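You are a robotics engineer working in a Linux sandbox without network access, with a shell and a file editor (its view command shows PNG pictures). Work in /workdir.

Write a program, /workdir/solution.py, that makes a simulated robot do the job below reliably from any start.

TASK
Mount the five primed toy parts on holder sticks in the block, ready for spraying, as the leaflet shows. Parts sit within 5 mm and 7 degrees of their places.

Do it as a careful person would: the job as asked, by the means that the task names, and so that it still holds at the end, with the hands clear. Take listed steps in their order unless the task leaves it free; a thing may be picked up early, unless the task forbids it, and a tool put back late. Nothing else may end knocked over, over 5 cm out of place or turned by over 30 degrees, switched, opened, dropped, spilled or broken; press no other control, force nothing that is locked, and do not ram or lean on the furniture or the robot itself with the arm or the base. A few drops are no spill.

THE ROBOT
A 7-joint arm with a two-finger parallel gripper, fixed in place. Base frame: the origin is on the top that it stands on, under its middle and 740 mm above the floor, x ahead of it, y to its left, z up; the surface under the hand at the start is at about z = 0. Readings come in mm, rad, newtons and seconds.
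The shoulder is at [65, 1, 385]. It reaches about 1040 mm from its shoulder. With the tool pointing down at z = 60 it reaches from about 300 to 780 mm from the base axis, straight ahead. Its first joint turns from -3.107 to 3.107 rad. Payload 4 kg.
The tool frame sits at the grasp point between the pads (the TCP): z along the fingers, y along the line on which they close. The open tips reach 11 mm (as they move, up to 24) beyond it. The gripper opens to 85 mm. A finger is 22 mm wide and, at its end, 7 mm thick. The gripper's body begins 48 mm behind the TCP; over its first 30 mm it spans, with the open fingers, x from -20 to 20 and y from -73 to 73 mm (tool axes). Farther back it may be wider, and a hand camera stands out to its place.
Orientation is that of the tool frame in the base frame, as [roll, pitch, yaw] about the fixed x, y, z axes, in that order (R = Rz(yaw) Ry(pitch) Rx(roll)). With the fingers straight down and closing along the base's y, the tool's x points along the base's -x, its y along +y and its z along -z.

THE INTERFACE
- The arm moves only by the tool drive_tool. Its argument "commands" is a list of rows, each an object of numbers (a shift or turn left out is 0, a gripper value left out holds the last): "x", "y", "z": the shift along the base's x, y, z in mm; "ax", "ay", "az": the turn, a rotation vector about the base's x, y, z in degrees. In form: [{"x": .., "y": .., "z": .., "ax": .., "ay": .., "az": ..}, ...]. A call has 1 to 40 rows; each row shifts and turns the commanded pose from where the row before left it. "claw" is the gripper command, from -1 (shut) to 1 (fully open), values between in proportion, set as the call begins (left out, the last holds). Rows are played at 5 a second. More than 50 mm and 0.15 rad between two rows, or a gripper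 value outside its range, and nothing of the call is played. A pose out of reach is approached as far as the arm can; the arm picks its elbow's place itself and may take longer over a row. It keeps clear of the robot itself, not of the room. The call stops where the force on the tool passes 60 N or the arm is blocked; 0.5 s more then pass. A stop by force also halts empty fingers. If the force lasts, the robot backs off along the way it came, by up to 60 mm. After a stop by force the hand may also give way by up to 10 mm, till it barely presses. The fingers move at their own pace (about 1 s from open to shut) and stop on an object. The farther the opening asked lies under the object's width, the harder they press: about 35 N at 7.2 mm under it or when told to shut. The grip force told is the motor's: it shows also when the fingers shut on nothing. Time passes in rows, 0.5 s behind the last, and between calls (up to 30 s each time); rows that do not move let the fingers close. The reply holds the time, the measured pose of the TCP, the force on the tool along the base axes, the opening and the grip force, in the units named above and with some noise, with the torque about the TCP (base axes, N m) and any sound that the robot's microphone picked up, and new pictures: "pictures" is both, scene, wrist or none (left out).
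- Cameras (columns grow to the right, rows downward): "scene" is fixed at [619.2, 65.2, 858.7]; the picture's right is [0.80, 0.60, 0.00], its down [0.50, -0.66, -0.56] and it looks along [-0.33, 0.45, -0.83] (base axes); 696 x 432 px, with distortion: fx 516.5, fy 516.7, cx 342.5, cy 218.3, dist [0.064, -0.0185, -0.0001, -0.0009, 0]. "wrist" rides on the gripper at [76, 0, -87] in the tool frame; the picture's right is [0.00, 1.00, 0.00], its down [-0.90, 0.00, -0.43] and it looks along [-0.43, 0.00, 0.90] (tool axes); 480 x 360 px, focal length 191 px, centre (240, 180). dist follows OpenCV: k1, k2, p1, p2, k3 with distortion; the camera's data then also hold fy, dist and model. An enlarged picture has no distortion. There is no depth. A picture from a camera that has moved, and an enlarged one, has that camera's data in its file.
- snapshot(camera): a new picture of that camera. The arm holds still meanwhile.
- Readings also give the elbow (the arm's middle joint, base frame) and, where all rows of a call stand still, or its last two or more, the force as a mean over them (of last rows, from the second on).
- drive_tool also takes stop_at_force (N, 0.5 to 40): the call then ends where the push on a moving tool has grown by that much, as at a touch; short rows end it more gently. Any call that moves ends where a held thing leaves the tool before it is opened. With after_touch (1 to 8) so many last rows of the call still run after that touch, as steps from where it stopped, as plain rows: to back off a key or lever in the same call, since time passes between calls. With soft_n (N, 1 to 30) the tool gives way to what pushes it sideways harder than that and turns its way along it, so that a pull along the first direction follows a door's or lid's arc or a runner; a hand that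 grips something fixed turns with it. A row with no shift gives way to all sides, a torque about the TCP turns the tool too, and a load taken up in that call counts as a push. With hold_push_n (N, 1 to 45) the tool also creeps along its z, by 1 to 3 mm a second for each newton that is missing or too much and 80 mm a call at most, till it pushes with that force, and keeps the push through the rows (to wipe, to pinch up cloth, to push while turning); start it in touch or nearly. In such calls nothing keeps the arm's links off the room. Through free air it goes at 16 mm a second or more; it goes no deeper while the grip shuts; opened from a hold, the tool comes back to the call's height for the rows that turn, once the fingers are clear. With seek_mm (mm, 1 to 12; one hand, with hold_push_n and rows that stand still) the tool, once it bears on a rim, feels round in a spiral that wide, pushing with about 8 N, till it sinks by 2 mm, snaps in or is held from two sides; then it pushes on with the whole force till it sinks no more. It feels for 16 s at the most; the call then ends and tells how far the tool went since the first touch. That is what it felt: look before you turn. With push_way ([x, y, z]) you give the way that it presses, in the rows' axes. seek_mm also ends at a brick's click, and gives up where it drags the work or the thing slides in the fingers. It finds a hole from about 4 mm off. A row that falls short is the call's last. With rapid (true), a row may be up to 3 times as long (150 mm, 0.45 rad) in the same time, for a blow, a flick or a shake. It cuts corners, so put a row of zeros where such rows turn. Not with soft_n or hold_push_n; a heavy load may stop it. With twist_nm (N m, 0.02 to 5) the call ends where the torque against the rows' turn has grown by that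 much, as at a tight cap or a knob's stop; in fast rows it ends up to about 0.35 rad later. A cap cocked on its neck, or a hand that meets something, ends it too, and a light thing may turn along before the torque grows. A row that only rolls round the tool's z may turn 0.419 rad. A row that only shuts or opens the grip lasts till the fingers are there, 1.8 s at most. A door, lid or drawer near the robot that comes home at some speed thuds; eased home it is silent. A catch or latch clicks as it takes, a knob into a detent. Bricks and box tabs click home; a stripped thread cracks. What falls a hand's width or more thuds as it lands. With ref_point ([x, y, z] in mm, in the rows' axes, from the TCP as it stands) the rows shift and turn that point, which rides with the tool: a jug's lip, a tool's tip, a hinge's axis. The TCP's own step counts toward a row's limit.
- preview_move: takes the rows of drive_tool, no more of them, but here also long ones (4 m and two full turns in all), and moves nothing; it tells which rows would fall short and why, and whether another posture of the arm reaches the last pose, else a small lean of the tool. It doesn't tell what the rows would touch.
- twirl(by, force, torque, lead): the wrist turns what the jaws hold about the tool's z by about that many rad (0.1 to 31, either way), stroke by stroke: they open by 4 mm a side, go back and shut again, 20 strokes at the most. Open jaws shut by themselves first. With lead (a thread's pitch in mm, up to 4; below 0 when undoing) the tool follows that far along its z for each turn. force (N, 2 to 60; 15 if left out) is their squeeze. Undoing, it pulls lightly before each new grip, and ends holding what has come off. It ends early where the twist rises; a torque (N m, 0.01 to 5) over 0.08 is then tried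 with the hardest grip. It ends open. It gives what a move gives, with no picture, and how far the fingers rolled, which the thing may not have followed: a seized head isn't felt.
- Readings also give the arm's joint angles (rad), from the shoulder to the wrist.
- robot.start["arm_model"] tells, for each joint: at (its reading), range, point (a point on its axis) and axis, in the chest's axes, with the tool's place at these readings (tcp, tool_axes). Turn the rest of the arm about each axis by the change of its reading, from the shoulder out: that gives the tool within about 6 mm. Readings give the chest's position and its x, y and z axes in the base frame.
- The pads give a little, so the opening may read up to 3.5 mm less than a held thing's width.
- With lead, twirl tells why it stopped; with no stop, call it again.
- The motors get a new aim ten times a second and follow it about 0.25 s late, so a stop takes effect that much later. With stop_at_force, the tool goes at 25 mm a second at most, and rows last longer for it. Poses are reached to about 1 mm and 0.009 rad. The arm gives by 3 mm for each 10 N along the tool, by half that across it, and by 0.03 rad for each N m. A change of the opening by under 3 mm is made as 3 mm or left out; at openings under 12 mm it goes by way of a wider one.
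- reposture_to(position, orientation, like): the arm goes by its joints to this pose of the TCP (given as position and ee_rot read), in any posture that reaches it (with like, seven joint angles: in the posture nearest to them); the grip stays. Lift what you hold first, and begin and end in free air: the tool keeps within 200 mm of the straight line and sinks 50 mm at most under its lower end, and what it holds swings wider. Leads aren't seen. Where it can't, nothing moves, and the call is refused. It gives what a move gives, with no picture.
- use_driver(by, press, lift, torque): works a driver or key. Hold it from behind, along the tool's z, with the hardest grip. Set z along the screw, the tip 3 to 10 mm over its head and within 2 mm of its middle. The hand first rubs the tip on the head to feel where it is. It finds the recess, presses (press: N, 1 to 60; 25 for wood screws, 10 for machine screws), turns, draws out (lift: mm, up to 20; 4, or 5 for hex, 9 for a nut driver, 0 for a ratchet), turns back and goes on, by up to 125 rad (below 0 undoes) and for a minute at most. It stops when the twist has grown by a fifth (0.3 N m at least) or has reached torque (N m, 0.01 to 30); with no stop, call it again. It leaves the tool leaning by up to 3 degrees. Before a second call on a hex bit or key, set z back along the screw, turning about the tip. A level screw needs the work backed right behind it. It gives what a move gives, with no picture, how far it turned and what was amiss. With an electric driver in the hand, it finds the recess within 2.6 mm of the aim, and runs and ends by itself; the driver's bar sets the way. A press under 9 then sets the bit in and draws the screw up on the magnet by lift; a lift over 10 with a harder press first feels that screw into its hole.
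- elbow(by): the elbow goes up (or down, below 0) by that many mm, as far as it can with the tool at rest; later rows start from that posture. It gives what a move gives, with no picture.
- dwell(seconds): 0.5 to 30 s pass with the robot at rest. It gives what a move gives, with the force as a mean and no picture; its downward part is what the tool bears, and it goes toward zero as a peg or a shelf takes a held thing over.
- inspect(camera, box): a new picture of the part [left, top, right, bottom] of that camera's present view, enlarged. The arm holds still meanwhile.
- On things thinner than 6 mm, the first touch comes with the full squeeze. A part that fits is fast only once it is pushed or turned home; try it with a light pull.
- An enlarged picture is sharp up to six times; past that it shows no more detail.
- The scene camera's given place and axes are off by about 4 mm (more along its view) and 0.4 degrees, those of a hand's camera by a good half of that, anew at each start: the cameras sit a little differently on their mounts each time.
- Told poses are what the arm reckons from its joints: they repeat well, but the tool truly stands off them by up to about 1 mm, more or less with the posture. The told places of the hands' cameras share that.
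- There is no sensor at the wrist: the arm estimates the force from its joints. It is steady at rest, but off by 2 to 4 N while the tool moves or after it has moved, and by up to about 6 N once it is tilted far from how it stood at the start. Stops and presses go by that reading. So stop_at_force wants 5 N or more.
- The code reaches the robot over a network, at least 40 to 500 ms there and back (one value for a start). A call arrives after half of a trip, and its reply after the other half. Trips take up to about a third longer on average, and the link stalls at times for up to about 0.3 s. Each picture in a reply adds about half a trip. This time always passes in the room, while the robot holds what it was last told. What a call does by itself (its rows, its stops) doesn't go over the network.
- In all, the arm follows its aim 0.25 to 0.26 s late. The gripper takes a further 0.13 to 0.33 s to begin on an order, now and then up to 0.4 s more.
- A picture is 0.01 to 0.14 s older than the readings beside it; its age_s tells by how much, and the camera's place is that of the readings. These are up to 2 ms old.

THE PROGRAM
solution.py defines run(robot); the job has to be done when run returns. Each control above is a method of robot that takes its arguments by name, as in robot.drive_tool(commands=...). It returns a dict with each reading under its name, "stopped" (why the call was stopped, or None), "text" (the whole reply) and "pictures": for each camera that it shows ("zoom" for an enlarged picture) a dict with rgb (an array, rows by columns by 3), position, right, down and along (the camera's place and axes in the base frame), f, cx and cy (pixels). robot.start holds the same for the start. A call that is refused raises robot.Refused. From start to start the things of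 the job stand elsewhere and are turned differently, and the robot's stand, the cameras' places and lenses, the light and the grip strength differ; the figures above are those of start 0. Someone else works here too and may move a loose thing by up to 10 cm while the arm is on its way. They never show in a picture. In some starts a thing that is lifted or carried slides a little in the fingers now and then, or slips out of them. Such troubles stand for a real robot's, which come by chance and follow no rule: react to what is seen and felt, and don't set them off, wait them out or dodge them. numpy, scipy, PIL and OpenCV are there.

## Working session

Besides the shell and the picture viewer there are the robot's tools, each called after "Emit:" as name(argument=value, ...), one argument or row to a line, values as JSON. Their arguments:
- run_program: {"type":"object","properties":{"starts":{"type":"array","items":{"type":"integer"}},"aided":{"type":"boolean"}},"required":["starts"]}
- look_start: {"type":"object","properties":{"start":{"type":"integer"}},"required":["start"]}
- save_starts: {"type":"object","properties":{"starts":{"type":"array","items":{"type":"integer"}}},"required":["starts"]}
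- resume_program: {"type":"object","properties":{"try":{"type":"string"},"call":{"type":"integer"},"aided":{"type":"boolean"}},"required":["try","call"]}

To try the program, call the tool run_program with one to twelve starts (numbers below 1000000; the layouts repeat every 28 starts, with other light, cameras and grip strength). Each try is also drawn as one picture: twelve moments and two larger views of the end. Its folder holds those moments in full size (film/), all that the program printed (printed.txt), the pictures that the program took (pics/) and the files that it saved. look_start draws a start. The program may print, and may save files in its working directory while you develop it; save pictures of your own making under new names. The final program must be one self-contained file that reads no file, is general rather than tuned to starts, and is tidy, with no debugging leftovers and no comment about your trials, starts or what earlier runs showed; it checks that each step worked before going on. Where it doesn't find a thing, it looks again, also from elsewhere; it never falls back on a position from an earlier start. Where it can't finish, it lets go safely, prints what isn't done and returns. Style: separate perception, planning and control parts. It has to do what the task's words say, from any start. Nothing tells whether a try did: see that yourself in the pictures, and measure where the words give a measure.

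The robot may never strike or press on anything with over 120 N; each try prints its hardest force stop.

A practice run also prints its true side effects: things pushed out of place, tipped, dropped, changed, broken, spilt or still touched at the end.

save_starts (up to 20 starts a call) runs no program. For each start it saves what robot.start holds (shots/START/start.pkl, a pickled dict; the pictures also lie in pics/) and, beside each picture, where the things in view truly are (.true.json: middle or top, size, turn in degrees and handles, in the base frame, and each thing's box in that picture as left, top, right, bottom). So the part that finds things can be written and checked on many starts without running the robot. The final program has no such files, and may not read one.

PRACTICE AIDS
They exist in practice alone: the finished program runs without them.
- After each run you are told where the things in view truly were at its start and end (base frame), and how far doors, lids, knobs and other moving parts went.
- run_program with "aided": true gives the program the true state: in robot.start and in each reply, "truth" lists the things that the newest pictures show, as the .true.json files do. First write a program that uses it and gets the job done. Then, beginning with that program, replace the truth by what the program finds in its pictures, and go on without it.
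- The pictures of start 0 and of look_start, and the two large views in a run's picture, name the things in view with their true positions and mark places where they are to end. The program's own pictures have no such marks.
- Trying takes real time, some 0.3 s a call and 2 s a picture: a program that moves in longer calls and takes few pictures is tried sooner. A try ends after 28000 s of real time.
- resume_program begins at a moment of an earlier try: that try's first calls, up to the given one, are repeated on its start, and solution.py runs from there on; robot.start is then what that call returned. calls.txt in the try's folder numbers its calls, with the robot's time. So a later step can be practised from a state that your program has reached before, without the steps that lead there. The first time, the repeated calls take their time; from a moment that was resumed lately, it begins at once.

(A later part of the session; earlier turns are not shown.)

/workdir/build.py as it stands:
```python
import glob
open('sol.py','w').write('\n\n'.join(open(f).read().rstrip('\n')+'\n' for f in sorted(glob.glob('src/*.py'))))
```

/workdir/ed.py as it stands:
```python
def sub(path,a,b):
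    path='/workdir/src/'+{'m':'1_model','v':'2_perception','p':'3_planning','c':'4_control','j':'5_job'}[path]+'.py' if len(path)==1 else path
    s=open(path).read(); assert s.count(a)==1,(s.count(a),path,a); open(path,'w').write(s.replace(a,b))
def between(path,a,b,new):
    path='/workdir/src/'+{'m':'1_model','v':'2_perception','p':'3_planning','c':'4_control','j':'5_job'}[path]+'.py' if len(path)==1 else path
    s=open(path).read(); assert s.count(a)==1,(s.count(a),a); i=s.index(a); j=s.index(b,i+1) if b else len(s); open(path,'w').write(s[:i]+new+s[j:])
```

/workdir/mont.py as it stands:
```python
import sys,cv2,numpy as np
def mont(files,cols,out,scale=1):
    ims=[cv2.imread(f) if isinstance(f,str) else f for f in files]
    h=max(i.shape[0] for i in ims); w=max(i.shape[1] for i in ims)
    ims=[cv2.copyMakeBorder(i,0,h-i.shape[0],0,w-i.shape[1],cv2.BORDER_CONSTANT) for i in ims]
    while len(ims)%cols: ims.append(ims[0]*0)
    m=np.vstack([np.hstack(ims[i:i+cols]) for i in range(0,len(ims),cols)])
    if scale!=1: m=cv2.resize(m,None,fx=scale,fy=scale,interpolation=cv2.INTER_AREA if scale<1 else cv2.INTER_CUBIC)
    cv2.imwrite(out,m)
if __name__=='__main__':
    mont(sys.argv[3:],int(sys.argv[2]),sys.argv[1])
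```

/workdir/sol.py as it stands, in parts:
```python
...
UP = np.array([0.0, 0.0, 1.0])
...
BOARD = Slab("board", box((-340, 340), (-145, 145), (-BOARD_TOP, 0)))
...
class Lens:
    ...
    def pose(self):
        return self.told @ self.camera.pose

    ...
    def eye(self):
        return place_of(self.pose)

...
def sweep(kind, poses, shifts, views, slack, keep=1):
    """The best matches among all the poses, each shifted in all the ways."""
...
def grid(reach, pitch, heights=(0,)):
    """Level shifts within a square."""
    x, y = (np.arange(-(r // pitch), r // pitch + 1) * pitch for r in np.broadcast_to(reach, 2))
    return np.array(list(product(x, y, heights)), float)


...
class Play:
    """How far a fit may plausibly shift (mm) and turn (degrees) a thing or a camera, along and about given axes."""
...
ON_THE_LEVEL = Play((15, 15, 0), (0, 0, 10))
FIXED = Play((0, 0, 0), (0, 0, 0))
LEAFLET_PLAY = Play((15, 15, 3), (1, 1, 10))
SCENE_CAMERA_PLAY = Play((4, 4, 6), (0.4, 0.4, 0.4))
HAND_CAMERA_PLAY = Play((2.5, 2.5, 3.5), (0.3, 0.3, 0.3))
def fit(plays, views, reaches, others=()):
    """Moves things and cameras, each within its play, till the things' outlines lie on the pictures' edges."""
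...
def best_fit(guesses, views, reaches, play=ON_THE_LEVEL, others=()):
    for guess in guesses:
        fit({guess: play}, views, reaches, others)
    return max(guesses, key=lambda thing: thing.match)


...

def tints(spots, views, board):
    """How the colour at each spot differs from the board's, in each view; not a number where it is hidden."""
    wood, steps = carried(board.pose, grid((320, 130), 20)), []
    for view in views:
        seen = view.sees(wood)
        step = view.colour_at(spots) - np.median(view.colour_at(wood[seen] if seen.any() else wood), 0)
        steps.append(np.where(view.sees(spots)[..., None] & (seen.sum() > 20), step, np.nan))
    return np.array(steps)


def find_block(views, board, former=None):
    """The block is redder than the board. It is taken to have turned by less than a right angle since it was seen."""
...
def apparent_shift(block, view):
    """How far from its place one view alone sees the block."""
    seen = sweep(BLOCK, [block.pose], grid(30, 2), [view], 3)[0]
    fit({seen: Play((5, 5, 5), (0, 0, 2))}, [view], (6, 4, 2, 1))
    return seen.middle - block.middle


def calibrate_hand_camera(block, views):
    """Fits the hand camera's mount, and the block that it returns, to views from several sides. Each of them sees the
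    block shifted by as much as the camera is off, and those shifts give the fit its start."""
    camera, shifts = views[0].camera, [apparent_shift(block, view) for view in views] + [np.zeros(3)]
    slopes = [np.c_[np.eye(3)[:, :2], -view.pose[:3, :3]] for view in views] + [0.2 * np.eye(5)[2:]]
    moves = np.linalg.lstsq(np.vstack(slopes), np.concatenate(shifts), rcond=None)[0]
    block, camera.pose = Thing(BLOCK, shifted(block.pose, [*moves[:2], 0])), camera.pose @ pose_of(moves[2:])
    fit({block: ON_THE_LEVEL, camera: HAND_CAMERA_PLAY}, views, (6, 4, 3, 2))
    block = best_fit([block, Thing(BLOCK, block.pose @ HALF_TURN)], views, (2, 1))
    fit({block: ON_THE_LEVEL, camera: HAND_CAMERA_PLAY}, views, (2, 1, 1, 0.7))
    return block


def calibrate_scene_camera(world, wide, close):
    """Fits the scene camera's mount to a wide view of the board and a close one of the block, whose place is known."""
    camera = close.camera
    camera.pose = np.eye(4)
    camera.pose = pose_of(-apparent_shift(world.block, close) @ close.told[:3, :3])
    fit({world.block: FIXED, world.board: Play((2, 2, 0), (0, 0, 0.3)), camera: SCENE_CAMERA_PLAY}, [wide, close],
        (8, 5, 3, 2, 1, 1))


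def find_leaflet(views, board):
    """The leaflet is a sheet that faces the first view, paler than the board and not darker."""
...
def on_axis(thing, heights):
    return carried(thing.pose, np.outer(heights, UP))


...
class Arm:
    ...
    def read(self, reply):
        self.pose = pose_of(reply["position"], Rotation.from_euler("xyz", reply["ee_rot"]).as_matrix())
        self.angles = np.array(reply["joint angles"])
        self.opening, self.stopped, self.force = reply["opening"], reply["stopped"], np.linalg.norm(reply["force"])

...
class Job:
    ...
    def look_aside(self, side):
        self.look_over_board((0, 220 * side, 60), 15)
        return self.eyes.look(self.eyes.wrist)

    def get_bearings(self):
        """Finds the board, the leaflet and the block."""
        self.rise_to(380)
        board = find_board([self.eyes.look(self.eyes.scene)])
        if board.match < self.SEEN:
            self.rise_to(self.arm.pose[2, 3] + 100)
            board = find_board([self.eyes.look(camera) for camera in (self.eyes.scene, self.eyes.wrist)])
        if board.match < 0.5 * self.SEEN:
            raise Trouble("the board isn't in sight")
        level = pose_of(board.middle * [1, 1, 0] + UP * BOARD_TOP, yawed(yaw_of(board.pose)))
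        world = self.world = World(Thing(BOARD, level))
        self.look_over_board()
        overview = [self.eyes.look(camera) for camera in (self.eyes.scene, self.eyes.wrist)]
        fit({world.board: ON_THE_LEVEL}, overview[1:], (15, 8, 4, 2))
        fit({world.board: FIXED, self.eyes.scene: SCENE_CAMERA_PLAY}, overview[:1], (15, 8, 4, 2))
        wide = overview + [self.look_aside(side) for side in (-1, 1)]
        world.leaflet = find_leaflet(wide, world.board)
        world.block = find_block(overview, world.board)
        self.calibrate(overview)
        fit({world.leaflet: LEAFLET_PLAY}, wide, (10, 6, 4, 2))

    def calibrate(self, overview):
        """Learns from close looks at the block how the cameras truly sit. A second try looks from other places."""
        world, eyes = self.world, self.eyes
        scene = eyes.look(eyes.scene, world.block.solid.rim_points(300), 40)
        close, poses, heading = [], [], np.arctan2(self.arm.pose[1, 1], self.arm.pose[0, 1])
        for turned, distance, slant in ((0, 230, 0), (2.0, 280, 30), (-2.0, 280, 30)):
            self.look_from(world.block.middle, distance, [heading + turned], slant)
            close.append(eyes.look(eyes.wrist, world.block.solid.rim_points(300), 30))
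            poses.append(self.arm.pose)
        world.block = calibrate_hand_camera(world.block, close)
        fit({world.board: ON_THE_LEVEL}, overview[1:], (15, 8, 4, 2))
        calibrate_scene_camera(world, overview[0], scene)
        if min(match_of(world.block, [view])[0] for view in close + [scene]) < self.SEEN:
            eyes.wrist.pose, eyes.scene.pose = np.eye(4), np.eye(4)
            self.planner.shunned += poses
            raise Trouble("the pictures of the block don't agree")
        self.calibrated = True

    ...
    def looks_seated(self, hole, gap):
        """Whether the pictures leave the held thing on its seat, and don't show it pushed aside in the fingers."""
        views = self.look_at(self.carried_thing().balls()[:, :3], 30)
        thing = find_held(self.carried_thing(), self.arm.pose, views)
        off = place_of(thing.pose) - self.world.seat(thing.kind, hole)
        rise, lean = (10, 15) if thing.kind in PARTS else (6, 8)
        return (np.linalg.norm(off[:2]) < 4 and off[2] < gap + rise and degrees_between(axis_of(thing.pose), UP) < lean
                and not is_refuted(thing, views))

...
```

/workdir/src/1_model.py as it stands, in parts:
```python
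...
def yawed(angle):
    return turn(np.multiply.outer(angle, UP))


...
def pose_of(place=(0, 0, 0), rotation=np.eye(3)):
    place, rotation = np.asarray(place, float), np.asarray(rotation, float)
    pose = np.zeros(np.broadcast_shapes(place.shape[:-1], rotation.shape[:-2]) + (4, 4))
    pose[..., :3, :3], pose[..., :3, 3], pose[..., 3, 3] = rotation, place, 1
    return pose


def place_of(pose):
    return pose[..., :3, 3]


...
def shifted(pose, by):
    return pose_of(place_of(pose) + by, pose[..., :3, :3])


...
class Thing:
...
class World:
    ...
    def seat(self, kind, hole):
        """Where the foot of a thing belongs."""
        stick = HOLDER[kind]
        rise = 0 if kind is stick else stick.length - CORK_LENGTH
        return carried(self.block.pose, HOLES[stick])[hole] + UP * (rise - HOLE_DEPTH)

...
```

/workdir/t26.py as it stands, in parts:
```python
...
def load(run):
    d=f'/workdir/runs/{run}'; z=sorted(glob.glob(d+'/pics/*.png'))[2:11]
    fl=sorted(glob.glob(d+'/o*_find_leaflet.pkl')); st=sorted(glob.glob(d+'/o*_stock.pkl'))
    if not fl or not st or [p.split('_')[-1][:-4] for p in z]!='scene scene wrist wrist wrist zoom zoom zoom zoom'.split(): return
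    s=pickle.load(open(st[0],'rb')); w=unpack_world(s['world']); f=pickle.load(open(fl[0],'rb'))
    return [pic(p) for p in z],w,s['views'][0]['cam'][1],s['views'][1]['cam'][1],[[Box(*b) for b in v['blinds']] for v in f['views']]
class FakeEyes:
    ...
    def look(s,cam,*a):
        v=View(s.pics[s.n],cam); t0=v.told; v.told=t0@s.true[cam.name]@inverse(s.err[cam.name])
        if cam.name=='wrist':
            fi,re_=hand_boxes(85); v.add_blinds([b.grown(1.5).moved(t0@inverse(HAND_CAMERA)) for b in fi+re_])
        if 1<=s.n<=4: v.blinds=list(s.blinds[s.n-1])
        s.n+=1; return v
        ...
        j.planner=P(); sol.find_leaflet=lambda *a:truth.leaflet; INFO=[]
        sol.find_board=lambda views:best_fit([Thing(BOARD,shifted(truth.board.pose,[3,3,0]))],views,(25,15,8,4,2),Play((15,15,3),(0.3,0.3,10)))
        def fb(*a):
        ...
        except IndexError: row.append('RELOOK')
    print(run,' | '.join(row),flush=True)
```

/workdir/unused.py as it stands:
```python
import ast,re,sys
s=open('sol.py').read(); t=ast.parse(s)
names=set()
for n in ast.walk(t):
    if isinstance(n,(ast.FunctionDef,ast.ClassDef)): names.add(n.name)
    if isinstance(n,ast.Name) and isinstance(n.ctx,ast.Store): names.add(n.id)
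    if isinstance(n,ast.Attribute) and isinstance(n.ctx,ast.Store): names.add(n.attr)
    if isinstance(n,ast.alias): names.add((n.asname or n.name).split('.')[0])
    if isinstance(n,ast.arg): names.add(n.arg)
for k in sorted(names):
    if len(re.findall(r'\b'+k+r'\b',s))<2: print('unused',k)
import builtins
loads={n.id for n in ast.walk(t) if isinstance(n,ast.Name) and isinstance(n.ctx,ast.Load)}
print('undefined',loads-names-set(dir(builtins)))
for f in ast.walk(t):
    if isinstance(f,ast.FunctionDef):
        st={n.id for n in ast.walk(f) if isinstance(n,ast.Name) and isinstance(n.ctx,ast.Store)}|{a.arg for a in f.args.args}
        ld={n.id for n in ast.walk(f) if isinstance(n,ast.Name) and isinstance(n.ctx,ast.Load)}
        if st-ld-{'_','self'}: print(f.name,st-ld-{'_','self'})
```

```bash
cd /workdir && cat > e16.py <<'EOF'
from ed import *
sub('v','''def tints(spots, views, board):''','''def refit_board(board, views):
    """Fits the board to the views. Its short ends show little, so they are also sought along its length."""
    fit({board: ON_THE_LEVEL}, views, (15, 8, 4, 2))
    board.pose = sweep(BOARD, [board.pose], grid((75, 0), 3) @ board.pose[:3, :3].T, views, 3)[0].pose
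    fit({board: ON_THE_LEVEL}, views, (4, 3, 2))


def tints(spots, views, board):''')
sub('j','''        overview = [self.eyes.look(camera) for camera in (self.eyes.scene, self.eyes.wrist)]
        fit({world.board: ON_THE_LEVEL}, overview[1:], (15, 8, 4, 2))
        fit({world.board: FIXED, self.eyes.scene: SCENE_CAMERA_PLAY}, overview[:1], (15, 8, 4, 2))
        wide = overview + [self.look_aside(side) for side in (-1, 1)]
        world.leaflet = find_leaflet(wide, world.board)
        world.block = find_block(overview, world.board)
        self.calibrate(overview)
''','''        wide = [self.eyes.look(camera) for camera in (self.eyes.scene, self.eyes.wrist)]
        wide += [self.look_aside(side) for side in (-1, 1)]
        refit_board(world.board, wide[1:2])
        fit({world.board: FIXED, self.eyes.scene: SCENE_CAMERA_PLAY}, wide[:1], (15, 8, 4, 2))
        world.leaflet = find_leaflet(wide, world.board)
        world.block = find_block(wide[:2], world.board)
        self.calibrate(wide)
''')
sub('j','def calibrate(self, overview):','def calibrate(self, wide):')
sub('j','''        fit({world.board: ON_THE_LEVEL}, overview[1:], (15, 8, 4, 2))
        calibrate_scene_camera(world, overview[0], scene)
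''','''        refit_board(world.board, wide[1:])
        calibrate_scene_camera(world, wide[0], scene)
''')
EOF
python3 e16.py; python3 build.py; python3 unused.py; awk 'length>120' src/*.py
python3 - <<'EOF'
s=open('/workdir/t26.py').read()
s=s.replace("sol.find_board=lambda views:best_fit([Thing(BOARD,shifted(truth.board.pose,[3,3,0]))],views,(25,15,8,4,2),Play((15,15,3),(0.3,0.3,10)))","""def fbo(views):
            b=best_fit([Thing(BOARD,shifted(truth.board.pose,[3,3,0]))],views,(25,15,8,4,2),Play((15,15,3),(0.3,0.3,10))); b.match=.6; return b
        sol.find_board=fbo""")
s=s.replace("    print(run,' | '.join(row),flush=True)","""    import re
    bad=[r for r in row if r[0]!='b' or max(float(x) for x in re.findall(r'(?:bl|bo|sc)([0-9.]+)',r))>3]
    print(run,len(row)-len(bad),'ok',' | '.join(bad),flush=True)""")
open('/workdir/t26.py','w').write(s)
EOF
export OMP_NUM_THREADS=1; time (timeout 560 python3 t26.py 0 10 > a0.txt 2>&1 & timeout 560 python3 t26.py 1 10 > a1.txt 2>&1; wait); cat a0.txt a1.txt
```

```text
undefined {'trouble'}
025_start28 8 ok bl0.2/0 bo39.1/0.1 lf0/0 sc1.6 | TROUBLE found 51.6/1 0.18 0.17 0.18 0.20 scene err [7. 6. 4.] bo 3.1 bl 19.1
025_start54 10 ok 
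025_start64 8 ok bl0.2/0 bo13.9/3.3 lf0/0 sc1.4 | bl0.4/0 bo10.3/3.0 lf0/0 sc0.8
026_start13 9 ok bl0.2/0 bo34.7/1.1 lf0/0 sc3.4
027_start2 10 ok 
028_start4 10 ok 
029_start4 skipped
030_start9 8 ok bl0.3/0 bo1.3/0.1 lf0/0 sc3.6 | bl0.4/0 bo18.5/0.1 lf0/0 sc2.0
031_start14 8 ok bl0.1/0 bo15.1/3.2 lf0/0 sc1.3 | bl0.2/0 bo29.6/1.1 lf0/0 sc3.4
031_start18 9 ok bl0.2/0 bo3.1/0.0 lf0/0 sc2.0
032_start21 10 ok 
032_start23 9 ok bl0.0/0 bo3.6/0.5 lf0/0 sc4.8
033_start25 9 ok bl0.5/0 bo43.1/0.9 lf0/0 sc1.5
033_start57 10 ok 
034_start52 10 ok 
034_start56 9 ok bl0.4/0 bo39.4/0.2 lf0/0 sc1.9
025_start29 10 ok 
025_start62 10 ok 
025_start68 8 ok TROUBLE found 3.7/0 0.56 0.57 0.45 0.16 scene err [ -3.   1. -17.] bo 19.4 bl 0.1 | bl0.2/0 bo18.5/0.1 lf0/0 sc1.4
026_start20 10 ok 
027_start7 9 ok bl0.3/1 bo5.4/0.7 lf0/0 sc3.0
028_start5 8 ok bl0.1/0 bo17.9/0.4 lf0/0 sc1.4 | bl0.1/0 bo44.6/0.7 lf0/0 sc1.0
030_start10 8 ok bl0.3/0 bo29.7/0.1 lf0/0 sc1.3 | bl0.3/0 bo5.6/2.4 lf0/0 sc3.2
031_start11 9 ok bl0.1/0 bo39.0/1.1 lf0/0 sc1.3
031_start17 8 ok bl0.4/1 bo2.4/0.6 lf0/0 sc5.5 | bl0.4/0 bo3.2/0.3 lf0/0 sc2.7
032_start19 9 ok bl0.3/1 bo18.5/0.1 lf0/0 sc1.8
032_start22 10 ok 
033_start24 8 ok bl0.1/0 bo38.2/0.0 lf0/0 sc2.0 | TROUBLE found 37.7/0 -0.02 0.16 0.66 0.42 scene err [ 9. -3.  3.] bo 7.9 bl 4.8
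033_start56 8 ok bl0.3/0 bo19.9/0.3 lf0/0 sc1.0 | bl0.3/0 bo38.9/0.1 lf0/0 sc2.6
034_start31 8 ok bl0.6/0 bo5.9/0.3 lf0/0 sc1.4 | bl0.6/0 bo3.3/0.1 lf0/0 sc1.6
034_start54 8 ok bl0.1/0 bo5.4/0.4 lf0/0 sc4.1 | TROUBLE found 38.7/1 0.04 0.21 0.09 0.27 scene err [-4.  2. -9.] bo 23.9 bl 11.8
real	5m1.852s
user	9m38.411s
sys	0m9.263s
```

```bash
cd /workdir && cat > e17.py <<'EOF'
from ed import *
between('v','def refit_board(','def tints(','''def refound_board(board, views):
    """The board found again within some cm, and not mistaken for the table's edge beside it."""
    poses = board.pose @ pose_of(rotation=yawed(np.radians(np.arange(-4, 5))))
    return best_fit(sweep(BOARD, poses, grid(72, 4), views, 3, keep=4), views, (5, 3, 2))


''')
sub('j','''        refit_board(world.board, wide[1:2])
''','''        world.board = refound_board(world.board, wide[1:2])
''')
sub('j','''        refit_board(world.board, wide[1:])
''','''        world.board = refound_board(world.board, wide[1:])
''')
EOF
python3 e17.py; python3 build.py; export OMP_NUM_THREADS=1; time (timeout 570 python3 t26.py 0 8 > a0.txt 2>&1 & timeout 570 python3 t26.py 1 8 > a1.txt 2>&1; wait); cat a0.txt a1.txt
```

```text
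025_start28 7 ok bl0.2/0 bo2.6/0.1 lf0/0 sc3.6
025_start54 8 ok 
025_start64 8 ok 
026_start13 8 ok 
027_start2 7 ok TROUBLE found 42.5/1 0.12 0.25 0.11 0.27 scene err [ 1.  6. -3.] bo 2.7 bl 10.9
028_start4 8 ok 
029_start4 skipped
030_start9 8 ok 
031_start14 7 ok bl0.2/0 bo2.9/0.1 lf0/0 sc3.2
031_start18 8 ok 
032_start21 8 ok 
032_start23 7 ok bl0.1/0 bo3.1/0.1 lf0/0 sc5.2
033_start25 8 ok 
033_start57 7 ok bl0.1/0 bo1.8/0.3 lf0/0 sc3.8
034_start52 8 ok 
034_start56 8 ok 
025_start29 8 ok 
025_start62 8 ok 
025_start68 7 ok TROUBLE found 3.6/0 0.56 0.57 0.45 0.18 scene err [ -3.   1. -17.] bo 1.5 bl 0.1
026_start20 8 ok 
027_start7 8 ok 
028_start5 8 ok 
030_start10 8 ok 
031_start11 8 ok 
031_start17 7 ok bl0.4/0 bo1.1/0.2 lf0/0 sc3.2
032_start19 8 ok 
032_start22 8 ok 
033_start24 7 ok bl0.1/0 bo3.4/0.4 lf0/0 sc2.5
033_start56 8 ok 
034_start31 8 ok 
034_start54 8 ok 
real	5m39.932s
user	10m51.595s
sys	0m16.559s
```

```bash
cd /workdir && cat > t27.py <<'EOF'
import glob,os
from viz import *
S=[];W=[]
for run in sorted(os.listdir('runs')):
    st=sorted(glob.glob(f'runs/{run}/o*_stock.pkl'))
    if run[:3]>='021' and st:
        s=pickle.load(open(st[0],'rb'))
        for L,v in ((W,s['views'][0]),(S,s['views'][1])):
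            p=v['cam'][1]; L.append(np.r_[place_of(p),np.degrees(Rotation.from_matrix(p[:3,:3]).as_rotvec())])
for L in (W,S): L=np.array(L); print(len(L),'mean',L.mean(0),'sd',L.std(0),'max',abs(L).max(0))
EOF
python3 t27.py
cat > e18.py <<'EOF'
from ed import *
sub('j','''        fit({world.board: FIXED, self.eyes.scene: SCENE_CAMERA_PLAY}, wide[:1], (15, 8, 4, 2))
''','''        shift_camera(wide[0], refound_board(world.board, wide[:1]).middle - world.board.middle)
''')
sub('v','''def calibrate_hand_camera(''','''def shift_camera(view, apparent):
    """Moves a view's camera so that what it saw shifted by that much is seen in its place."""
    view.camera.pose = view.camera.pose @ pose_of(-apparent @ view.pose[:3, :3])


def calibrate_hand_camera(''')
sub('v','''    camera = close.camera
    camera.pose = np.eye(4)
    camera.pose = pose_of(-apparent_shift(world.block, close) @ close.told[:3, :3])
    fit({world.block: FIXED, world.board: Play((2, 2, 0), (0, 0, 0.3)), camera: SCENE_CAMERA_PLAY}, [wide, close],
        (8, 5, 3, 2, 1, 1))
''','''    shift_camera(close, apparent_shift(world.block, close))
    fit({world.block: FIXED, close.camera: SCENE_CAMERA_PLAY}, [close], (5, 3, 2))
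    fit({world.block: FIXED, world.board: Play((2, 2, 0), (0, 0, 0.3)), close.camera: SCENE_CAMERA_PLAY}, [wide, close],
        (8, 5, 3, 2, 1, 1))
''')
EOF
python3 e18.py; python3 build.py; export OMP_NUM_THREADS=1; time (timeout 550 python3 t26.py 0 8 > a0.txt 2>&1 & timeout 550 python3 t26.py 1 8 > a1.txt 2>&1; wait); cat a0.txt a1.txt | grep -v "8 ok"
```

```text
35 mean [ 0.06  0.43  0.26 -0.    0.   -0.  ] sd [1.45 1.11 2.34 0.11 0.11 0.05] max [3.42 3.22 4.35 0.22 0.27 0.1 ]
35 mean [ 0.47 -0.38 -3.17 -0.03 -0.05  0.01] sd [2.05 1.61 4.25 0.19 0.26 0.26] max [ 6.11  3.11 12.04  0.4   0.65  0.74]
025_start28 7 ok bl0.2/0 bo2.6/0.1 lf0/0 sc3.5
029_start4 skipped
032_start23 7 ok bl0.1/0 bo2.5/0.0 lf0/0 sc3.6
033_start57 7 ok bl0.1/0 bo1.8/0.3 lf0/0 sc3.8
025_start68 7 ok TROUBLE found 3.5/0 0.56 0.57 0.45 0.28 scene err [ -3.   1. -17.] bo 1.5 bl 0.1
031_start11 7 ok bl0.1/1 bo0.5/0.7 lf0/0 sc3.1
031_start17 7 ok bl0.4/0 bo1.2/0.2 lf0/0 sc3.1
real	6m32.622s
user	12m36.961s
sys	0m14.161s
```

```bash
cd /workdir && python3 - <<'EOF'
from ed import *
sub('v','SCENE_CAMERA_PLAY = Play((4, 4, 6), (0.4, 0.4, 0.4))','SCENE_CAMERA_PLAY = Play((4, 4, 10), (0.4, 0.4, 0.4))')
EOF
python3 build.py; python3 unused.py; awk 'length>120' src/*.py; export OMP_NUM_THREADS=1; time (timeout 550 python3 t26.py 2 8 > a0.txt 2>&1 & timeout 550 python3 t26.py 1 8 > a1.txt 2>&1; wait); cat a0.txt a1.txt | grep -v "8 ok"; grep -c "ok" a0.txt a1.txt
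```

```text
undefined {'trouble'}
027_start2 7 ok bl0.2/0 bo1.2/0.0 lf0/0 sc3.1
029_start4 skipped
031_start11 7 ok bl0.1/1 bo0.6/0.7 lf0/0 sc3.1
031_start17 7 ok bl0.4/0 bo1.2/0.2 lf0/0 sc3.1
a0.txt:15
a1.txt:15
real	6m22.968s
user	12m22.376s
sys	0m13.565s
```

```bash
cd /workdir && python3 - <<'EOF'
from ed import *
sub('j','''        off = place_of(thing.pose) - self.world.seat(thing.kind, hole)
''','''        off = on_axis(thing, [20])[0] - (self.world.seat(thing.kind, hole) + UP * 20)  # about the mouth's height
''')
EOF
python3 build.py; awk 'length>120' src/*.py; cp -r src src_bak8
```

```text
(no output)
```

Emit:
run_program(
  starts=[52,101,102,103,104,105],
)

```text
start 52: the program ran to its end; ended at 579 s after 419 calls; force stops 0; side effects: none; picture: runs/035_start52/film.png
truly, at the start (base frame, mm): stick block middle [304.0, 493.0, 32.0], turned 74.0 degrees; long holder stick middle [487.0, 302.0, 25.0], turned 180.0 degrees; long holder stick middle [391.0, 302.0, 25.0], turned 180.0 degrees; long holder stick middle [295.0, 302.0, 25.0], turned 180.0 degrees; short holder stick middle [439.0, 321.0, 25.0], turned 180.0 degrees; short holder stick middle [343.0, 321.0, 25.0], turned 180.0 degrees; primed toy head middle [442.0, 601.0, 34.0], turned 130.0 degrees; primed toy head middle [300.0, 660.0, 34.0], turned -11.0 degrees; primed toy head middle [246.0, 748.0, 34.0], turned -3.0 degrees; primed toy body middle [525.0, 620.0, 37.0], turned -180.0 degrees; primed toy body middle [479.0, 496.0, 37.0], turned 17.0 degrees; work board middle [387.0, 512.0, 12.0], turned 90.0 degrees
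truly, at the end (base frame, mm): stick block middle [304.0, 493.0, 32.0], turned 75.0 degrees; long holder stick middle [283.0, 499.0, 87.0], turned -35.0 degrees; long holder stick middle [300.0, 566.0, 87.0], turned -116.0 degrees; long holder stick middle [264.0, 431.0, 87.0], turned -55.0 degrees; short holder stick middle [316.0, 453.0, 68.0], turned -31.0 degrees; short holder stick middle [334.0, 521.0, 68.0], turned -41.0 degrees; primed toy head middle [283.0, 499.0, 152.0], turned 123.0 degrees; primed toy head middle [300.0, 566.0, 152.0], turned 27.0 degrees; primed toy head middle [264.0, 431.0, 152.0], turned -12.0 degrees; primed toy body middle [316.0, 454.0, 117.0], turned -150.0 degrees; primed toy body middle [334.0, 522.0, 117.0], turned 76.0 degrees; work board middle [387.0, 512.0, 12.0], turned 90.0 degrees; spraying stand leaflet middle [67.0, 560.0, 133.0], turned 78.0 degrees
truly, parts that move: teal mailer right inner wall turns from 90 (shut) to 0 (open) degrees: 0 at the start, 0 to 0 on the way, 0 at the end; teal mailer right wall top turns from 90 (shut) to 0 (open) degrees: 0 at the start, 0 to 0 on the way, 0 at the end
All five parts are mounted. [614s]

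start 101: the program ran to its end; ended at 614 s after 439 calls; force stops 0; side effects: none; picture: runs/035_start101/film.png
truly, at the start (base frame, mm): stick block middle [365.0, 406.0, 32.0], turned 87.0 degrees; long holder stick middle [485.0, 190.0, 25.0], turned 177.0 degrees; long holder stick middle [389.0, 194.0, 25.0], turned 177.0 degrees; long holder stick middle [293.0, 199.0, 25.0], turned 177.0 degrees; short holder stick middle [438.0, 211.0, 25.0], turned 177.0 degrees; short holder stick middle [342.0, 216.0, 25.0], turned 177.0 degrees; primed toy head middle [511.0, 455.0, 34.0], turned -131.0 degrees; primed toy head middle [334.0, 692.0, 34.0], turned 87.0 degrees; primed toy head middle [488.0, 546.0, 34.0], turned -7.0 degrees; primed toy body middle [272.0, 524.0, 37.0], turned 174.0 degrees; primed toy body middle [298.0, 579.0, 37.0], turned 84.0 degrees; work board middle [395.0, 404.0, 12.0], turned 87.0 degrees; spraying stand leaflet middle [98.0, 451.0, 133.0], turned 93.0 degrees
truly, at the end (base frame, mm): stick block middle [365.0, 406.0, 32.0], turned 87.0 degrees; long holder stick middle [342.0, 407.0, 87.0], turned -135.0 degrees; long holder stick middle [346.0, 477.0, 87.0], turned -26.0 degrees; long holder stick middle [339.0, 337.0, 87.0], turned -155.0 degrees; short holder stick middle [388.0, 439.0, 68.0], turned -18.0 degrees; short holder stick middle [385.0, 369.0, 68.0], turned -27.0 degrees; primed toy head middle [342.0, 407.0, 152.0], turned -122.0 degrees; primed toy head middle [340.0, 337.0, 152.0], turned 77.0 degrees; primed toy head middle [346.0, 477.0, 152.0], turned 3.0 degrees; primed toy body middle [385.0, 370.0, 117.0], turned 64.0 degrees; primed toy body middle [389.0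, 440.0, 117.0], turned -137.0 degrees; work board middle [395.0, 404.0, 12.0], turned 87.0 degrees; spraying stand leaflet middle [98.0, 451.0, 133.0], turned 93.0 degrees
Trouble: a long stick isn't where it was; All five parts are mounted. [631s]

start 102: the program ran to its end; ended at 675 s after 493 calls; force stops 0; side effects: none; picture: runs/035_start102/film.png
truly, at the start (base frame, mm): stick block middle [503.0, 369.0, 32.0], turned -102.0 degrees; long holder stick middle [540.0, 103.0, 25.0], turned 180.0 degrees; long holder stick middle [444.0, 103.0, 25.0], turned 180.0 degrees; long holder stick middle [348.0, 103.0, 25.0], turned 180.0 degrees; short holder stick middle [492.0, 122.0, 25.0], turned -180.0 degrees; short holder stick middle [396.0, 122.0, 25.0], turned -180.0 degrees; primed toy head middle [310.0, 374.0, 34.0], turned -121.0 degrees; primed toy head middle [446.0, 571.0, 34.0], turned -68.0 degrees; primed toy head middle [519.0, 533.0, 34.0], turned 104.0 degrees; primed toy body middle [349.0, 562.0, 37.0], turned -153.0 degrees; primed toy body middle [393.0, 420.0, 37.0], turned 119.0 degrees
truly, at the end (base frame, mm): stick block middle [503.0, 369.0, 32.0], turned -101.0 degrees; long holder stick middle [524.0, 364.0, 87.0], turned -155.0 degrees; long holder stick middle [538.0, 433.0, 87.0], turned -145.0 degrees; long holder stick middle [510.0, 296.0, 87.0], turned -165.0 degrees; short holder stick middle [474.0, 339.0, 68.0], turned 165.0 degrees; short holder stick middle [488.0, 407.0, 68.0], turned -147.0 degrees; primed toy head middle [537.0, 433.0, 152.0], turned -61.0 degrees; primed toy head middle [525.0, 365.0, 152.0], turned -169.0 degrees; primed toy head middle [509.0, 297.0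, 152.0], turned 124.0 degrees; primed toy body middle [488.0, 408.0, 117.0], turned 97.0 degrees; primed toy body middle [473.0, 340.0, 117.0], turned -10.0 degrees; work board middle [440.0, 313.0, 12.0], turned 90.0 degrees; spraying stand leaflet middle [132.0, 374.0, 133.0], turned 89.0 degrees
Trouble: a move fell short (None); All five parts are mounted. [680s]

start 103: the program ran to its end; ended at 706 s after 430 calls; force stops 0; side effects: none; picture: runs/035_start103/film.png
truly, at the start (base frame, mm): stick block middle [558.0, 139.0, 32.0], turned 47.0 degrees; long holder stick middle [424.0, -132.0, 25.0], turned 135.0 degrees; long holder stick middle [356.0, -64.0, 25.0], turned 135.0 degrees; long holder stick middle [288.0, 3.0, 25.0], turned 135.0 degrees; short holder stick middle [404.0, -85.0, 25.0], turned 135.0 degrees; short holder stick middle [336.0, -17.0, 25.0], turned 135.0 degrees; primed toy head middle [568.0, -17.0, 34.0], turned -62.0 degrees; primed toy head middle [597.0, 345.0, 34.0], turned 29.0 degrees; primed toy head middle [791.0, 222.0, 34.0], turned -141.0 degrees; primed toy body middle [451.0, 220.0, 37.0], turned 180.0 degrees; primed toy body middle [391.0, 142.0, 37.0], turned 9.0 degrees; work board middle [501.0, 88.0, 12.0], turned 45.0 degrees; spraying stand leaflet middle [338.0, 342.0, 133.0], turned 46.0 degrees
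truly, at the end (base frame, mm): stick block middle [559.0, 139.0, 32.0], turned 47.0 degrees; long holder stick middle [589.0, 206.0, 87.0], turned -175.0 degrees; long holder stick middle [542.0, 154.0, 87.0], turned 176.0 degrees; long holder stick middle [495.0, 103.0, 87.0], turned -177.0 degrees; short holder stick middle [598.0, 150.0, 68.0], turned -58.0 degrees; short holder stick middle [551.0, 98.0, 68.0], turned -60.0 degrees; primed toy head middle [587.0, 206.0, 152.0], turned 168.0 degrees; primed toy head middle [542.0, 154.0, 152.0], turned -60.0 degrees; primed toy head middle [494.0, 103.0, 152.0], turned -121.0 degrees; primed toy body middle [551.0, 98.0, 117.0], turned 130.0 degrees; primed toy body middle [598.0, 150.0, 117.0], turned 9.0 degrees; work board middle [501.0, 88.0, 12.0], turned 45.0 degrees; spraying stand leaflet middle [338.0, 342.0, 133.0], turned 46.0 degrees
All five parts are mounted. [688s]

start 104: the program ran to its end; ended at 782 s after 494 calls; force stops 0; side effects: none; picture: runs/035_start104/film.png
truly, at the start (base frame, mm): stick block middle [316.0, 430.0, 32.0], turned 35.0 degrees; long holder stick middle [386.0, 256.0, 25.0], turned 179.0 degrees; long holder stick middle [290.0, 257.0, 25.0], turned 179.0 degrees; long holder stick middle [194.0, 258.0, 25.0], turned 179.0 degrees; short holder stick middle [338.0, 275.0, 25.0], turned 179.0 degrees; short holder stick middle [242.0, 277.0, 25.0], turned 179.0 degrees; primed toy head middle [413.0, 796.0, 34.0], turned -12.0 degrees; primed toy head middle [289.0, 766.0, 34.0], turned 20.0 degrees; primed toy head middle [182.0, 627.0, 34.0], turned 127.0 degrees; primed toy body middle [167.0, 496.0, 37.0], turned 94.0 degrees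; primed toy body middle [147.0, 362.0, 37.0], turned 171.0 degrees; work board middle [289.0, 467.0, 12.0], turned 89.0 degrees; spraying stand leaflet middle [-5.0, 450.0, 133.0], turned 92.0 degrees
truly, at the end (base frame, mm): stick block middle [316.0, 430.0, 32.0], turned 36.0 degrees; long holder stick middle [359.0, 489.0, 87.0], turned -134.0 degrees; long holder stick middle [303.0, 448.0, 87.0], turned -75.0 degrees; long holder stick middle [246.0, 407.0, 87.0], turned -43.0 degrees; short holder stick middle [357.0, 433.0, 68.0], turned -10.0 degrees; short holder stick middle [300.0, 392.0, 68.0], turned -27.0 degrees; primed toy head middle [246.0, 406.0, 152.0], turned -72.0 degrees; primed toy head middle [302.0, 448.0, 152.0], turned -31.0 degrees; primed toy head middle [360.0, 489.0, 152.0], turned 118.0 degrees; primed toy body middle [357.0, 433.0, 117.0], turned 2.0 degrees; primed toy body middle [300.0, 392.0, 117.0], turned 29.0 degrees; work board middle [289.0, 467.0, 12.0], turned 89.0 degrees; spraying stand leaflet middle [-5.0, 450.0, 133.0], turned 92.0 degrees
Trouble: a body isn't where it was; Trouble: a head isn't where it was; Trouble: a move fell short (stopped in row 5: the held thing left the tool; the commanded pose is now the measured one); Trouble: the head has left the fingers; Trouble: a move fell short (None); All five parts are mounted. [741s]

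start 105: the program ran to its end; ended at 792 s after 534 calls; force stops 0; side effects: none; picture: runs/035_start105/film.png
truly, at the start (base frame, mm): stick block middle [249.0, 301.0, 32.0], turned -8.0 degrees; long holder stick middle [393.0, 159.0, 25.0], turned -180.0 degrees; long holder stick middle [297.0, 159.0, 25.0], turned -180.0 degrees; long holder stick middle [201.0, 158.0, 25.0], turned -180.0 degrees; short holder stick middle [345.0, 178.0, 25.0], turned -180.0 degrees; short holder stick middle [249.0, 177.0, 25.0], turned -180.0 degrees; primed toy head middle [380.0, 481.0, 34.0], turned -10.0 degrees; primed toy head middle [337.0, 679.0, 34.0], turned -103.0 degrees; primed toy head middle [238.0, 649.0, 34.0], turned 131.0 degrees; primed toy body middle [159.0, 442.0, 37.0], turned -88.0 degrees; primed toy body middle [416.0, 328.0, 37.0], turned 108.0 degrees; spraying stand leaflet middle [-146.0, 401.0, 133.0], turned 53.0 degrees; work board middle [292.0, 369.0, 12.0], turned 90.0 degrees
truly, at the end (base frame, mm): stick block middle [249.0, 301.0, 32.0], turned -8.0 degrees; long holder stick middle [321.0, 313.0, 87.0], turned -55.0 degrees; long holder stick middle [252.0, 323.0, 87.0], turned 96.0 degrees; long holder stick middle [183.0, 333.0, 87.0], turned 124.0 degrees; short holder stick middle [280.0, 274.0, 68.0], turned -65.0 degrees; short holder stick middle [211.0, 284.0, 68.0], turned -30.0 degrees; primed toy head middle [321.0, 312.0, 152.0], turned -11.0 degrees; primed toy head middle [183.0, 333.0, 152.0], turned -162.0 degrees; primed toy head middle [251.0, 323.0, 152.0], turned 111.0 degrees; primed toy body middle [280.0, 273.0, 116.0], turned 63.0 degrees; primed toy body middle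 [211.0, 284.0, 117.0], turned 38.0 degrees; work board middle [292.0, 369.0, 12.0], turned 90.0 degrees
truly, parts that move: teal mailer left lid wing turns from 90 (shut) to 0 (open) degrees: 0 at the start, 0 to 0 on the way, 0 at the end; teal mailer left back ear turns from 90 (shut) to 0 (open) degrees: 0 at the start, 0 to 0 on the way, 0 at the end; teal mailer back wall turns from 90 (shut) to 0 (open) degrees: -0 at the start, -0 to -0 on the way, -0 at the end; teal mailer lid turns from 90 (shut) to 0 (open) degrees: -0 at the start, -0 to -0 on the way, -0 at the end; teal mailer tuck flap turns from 90 (shut) to 0 (open) degrees: -0 at the start, -0 to -0 on the way, -0 at the end; teal mailer right lid wing turns from 90 (shut) to 0 (open) degrees: 0 at the start, 0 to 0 on the way, 0 at the end; teal mailer right inner wall turns from 90 (shut) to 0 (open) degrees: 0 at the start, 0 to 0 on the way, 0 at the end
Trouble: a move fell short (the arm was blocked (hand on something outside); the commanded pose is now the measured one); A head sits askew.; A head sits askew.; All five parts are mounted. [822s]
```

```bash
cd /workdir && for r in 52 101 102 103 104 105; do echo == $r; grep -nE "PRINT|NUDGE|set_down|push False|stopped|blocked|DOUBT|UNSET|gone\? True|REFUSED" runs/035_start$r/log.txt | cut -c1-230; done
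```

```text
== 52
231:  614 PRINT All five parts are mounted.
== 101
38:  173     gone? True long @[484.6 174.3  24.9]t90.0m0.50s3.3 [[0.09, 1.0], [0.14, 0.72]] o015_gone
39:  173 PRINT Trouble: a long stick isn't where it was
93:  262   push False foot-seat [ 0.9  1.1 23.4] F [-3.0, -2.7, 16.5]
261:  631 PRINT All five parts are mounted.
== 102
105:  323   push False foot-seat [ 0.2  0.3 17.1] F [-9.2, -4.8, 11.3]
120:  358 set_down 
123:  368    #223 drive_tool t341 [298.0, 274.5, 38.5] open 7.6 F [0.2, 0.4, 1.7] stopped in row 9: the force on the tool changed by as much as was aske 
177:  459   UNSETTLED (array([-0.43, -0.21, -1.52]), array([-0.01,  0.  , -0.  ])) 0.5916079783099616 [ 0.77  0.93  0.01  1.28  0.    0.93 -0.86]
178:  459 PRINT Trouble: a move fell short (None)
296:  680 PRINT All five parts are mounted.
== 103
104:  338   push False foot-seat [ 0.6  0.2 14.6] F [-3.3, -2.7, 11.8]
108:  347   push False foot-seat [ 0.5 -1.8 14.5] F [-4.4, -1.7, 13.9]
178:  544    #326 REFUSED reposture_to it found no way there; nothing moved
179:  547    #328 REFUSED reposture_to it found no way there; nothing moved
242:  688 PRINT All five parts are mounted.
== 104
43:  176    #50 REFUSED reposture_to it found no way there; nothing moved
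50:  191   push False foot-seat [ 0.4  1.1 23.2] F [-2.7, -2.5, 12.5]
104:  329     gone? True body@[165.6 496.1  28.7]t0.0m0.54s4.5 [[0.2, 1.0], [0.0, 0.0]] o044_gone
105:  329 PRINT Trouble: a body isn't where it was
209:  567     gone? True head@[287.1 766.9  27.7]t0.3m0.51s3.2 [[0.01, 1.0], [-0.04, 1.0]] o097_gone
210:  568 PRINT Trouble: a head isn't where it was
235:  594    #381 drive_tool t622 [252.7, 726.0, 106.2] open 31.9 F [-1.6, -0.1, 1.1] stopped in row 5: the held thing left the tool; the commanded pose is  
236:  594 PRINT Trouble: a move fell short (stopped in row 5: the held thing left the tool; the commanded pose is now the measured one)
238:  597 PRINT Trouble: the head has left the fingers
269:  644   UNSETTLED (array([0.44, 1.  , 1.13]), array([-0.01, -0.  , -0.  ])) 1.2165525060596438 [ 1.28  0.73 -0.01  1.66  0.5   0.82  1.23]
270:  644 PRINT Trouble: a move fell short (None)
331:  741 PRINT All five parts are mounted.
== 105
4:   27    #6 reposture_to t22 [-251.7, -581.1, 381.0] open 85.2 F [-0.2, 1.4, 0.9] the arm was blocked (hand on something outside); the commanded pose is stopped: the arm was blocked (hand on something outside); the commanded pos
5:   27 PRINT Trouble: a move fell short (the arm was blocked (hand on something outside); the commanded pose is now the measured one)
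87:  322    #138 REFUSED reposture_to it found no way there; nothing moved
100:  355    #163 REFUSED reposture_to it found no way there; nothing moved
101:  355    #165 REFUSED reposture_to it found no way there; nothing moved
102:  356    #166 REFUSED reposture_to it found no way there; nothing moved
103:  356    #168 REFUSED reposture_to it found no way there; nothing moved
199:  614   DOUBT
201:  619    #371 REFUSED reposture_to it found no way there; nothing moved
202:  621    #373 REFUSED reposture_to it found no way there; nothing moved
203:  621    #374 REFUSED reposture_to it found no way there; nothing moved
206:  629   DOUBT
217:  664 PRINT A head sits askew.
275:  771 PRINT A head sits askew.
313:  822 PRINT All five parts are mounted.
```

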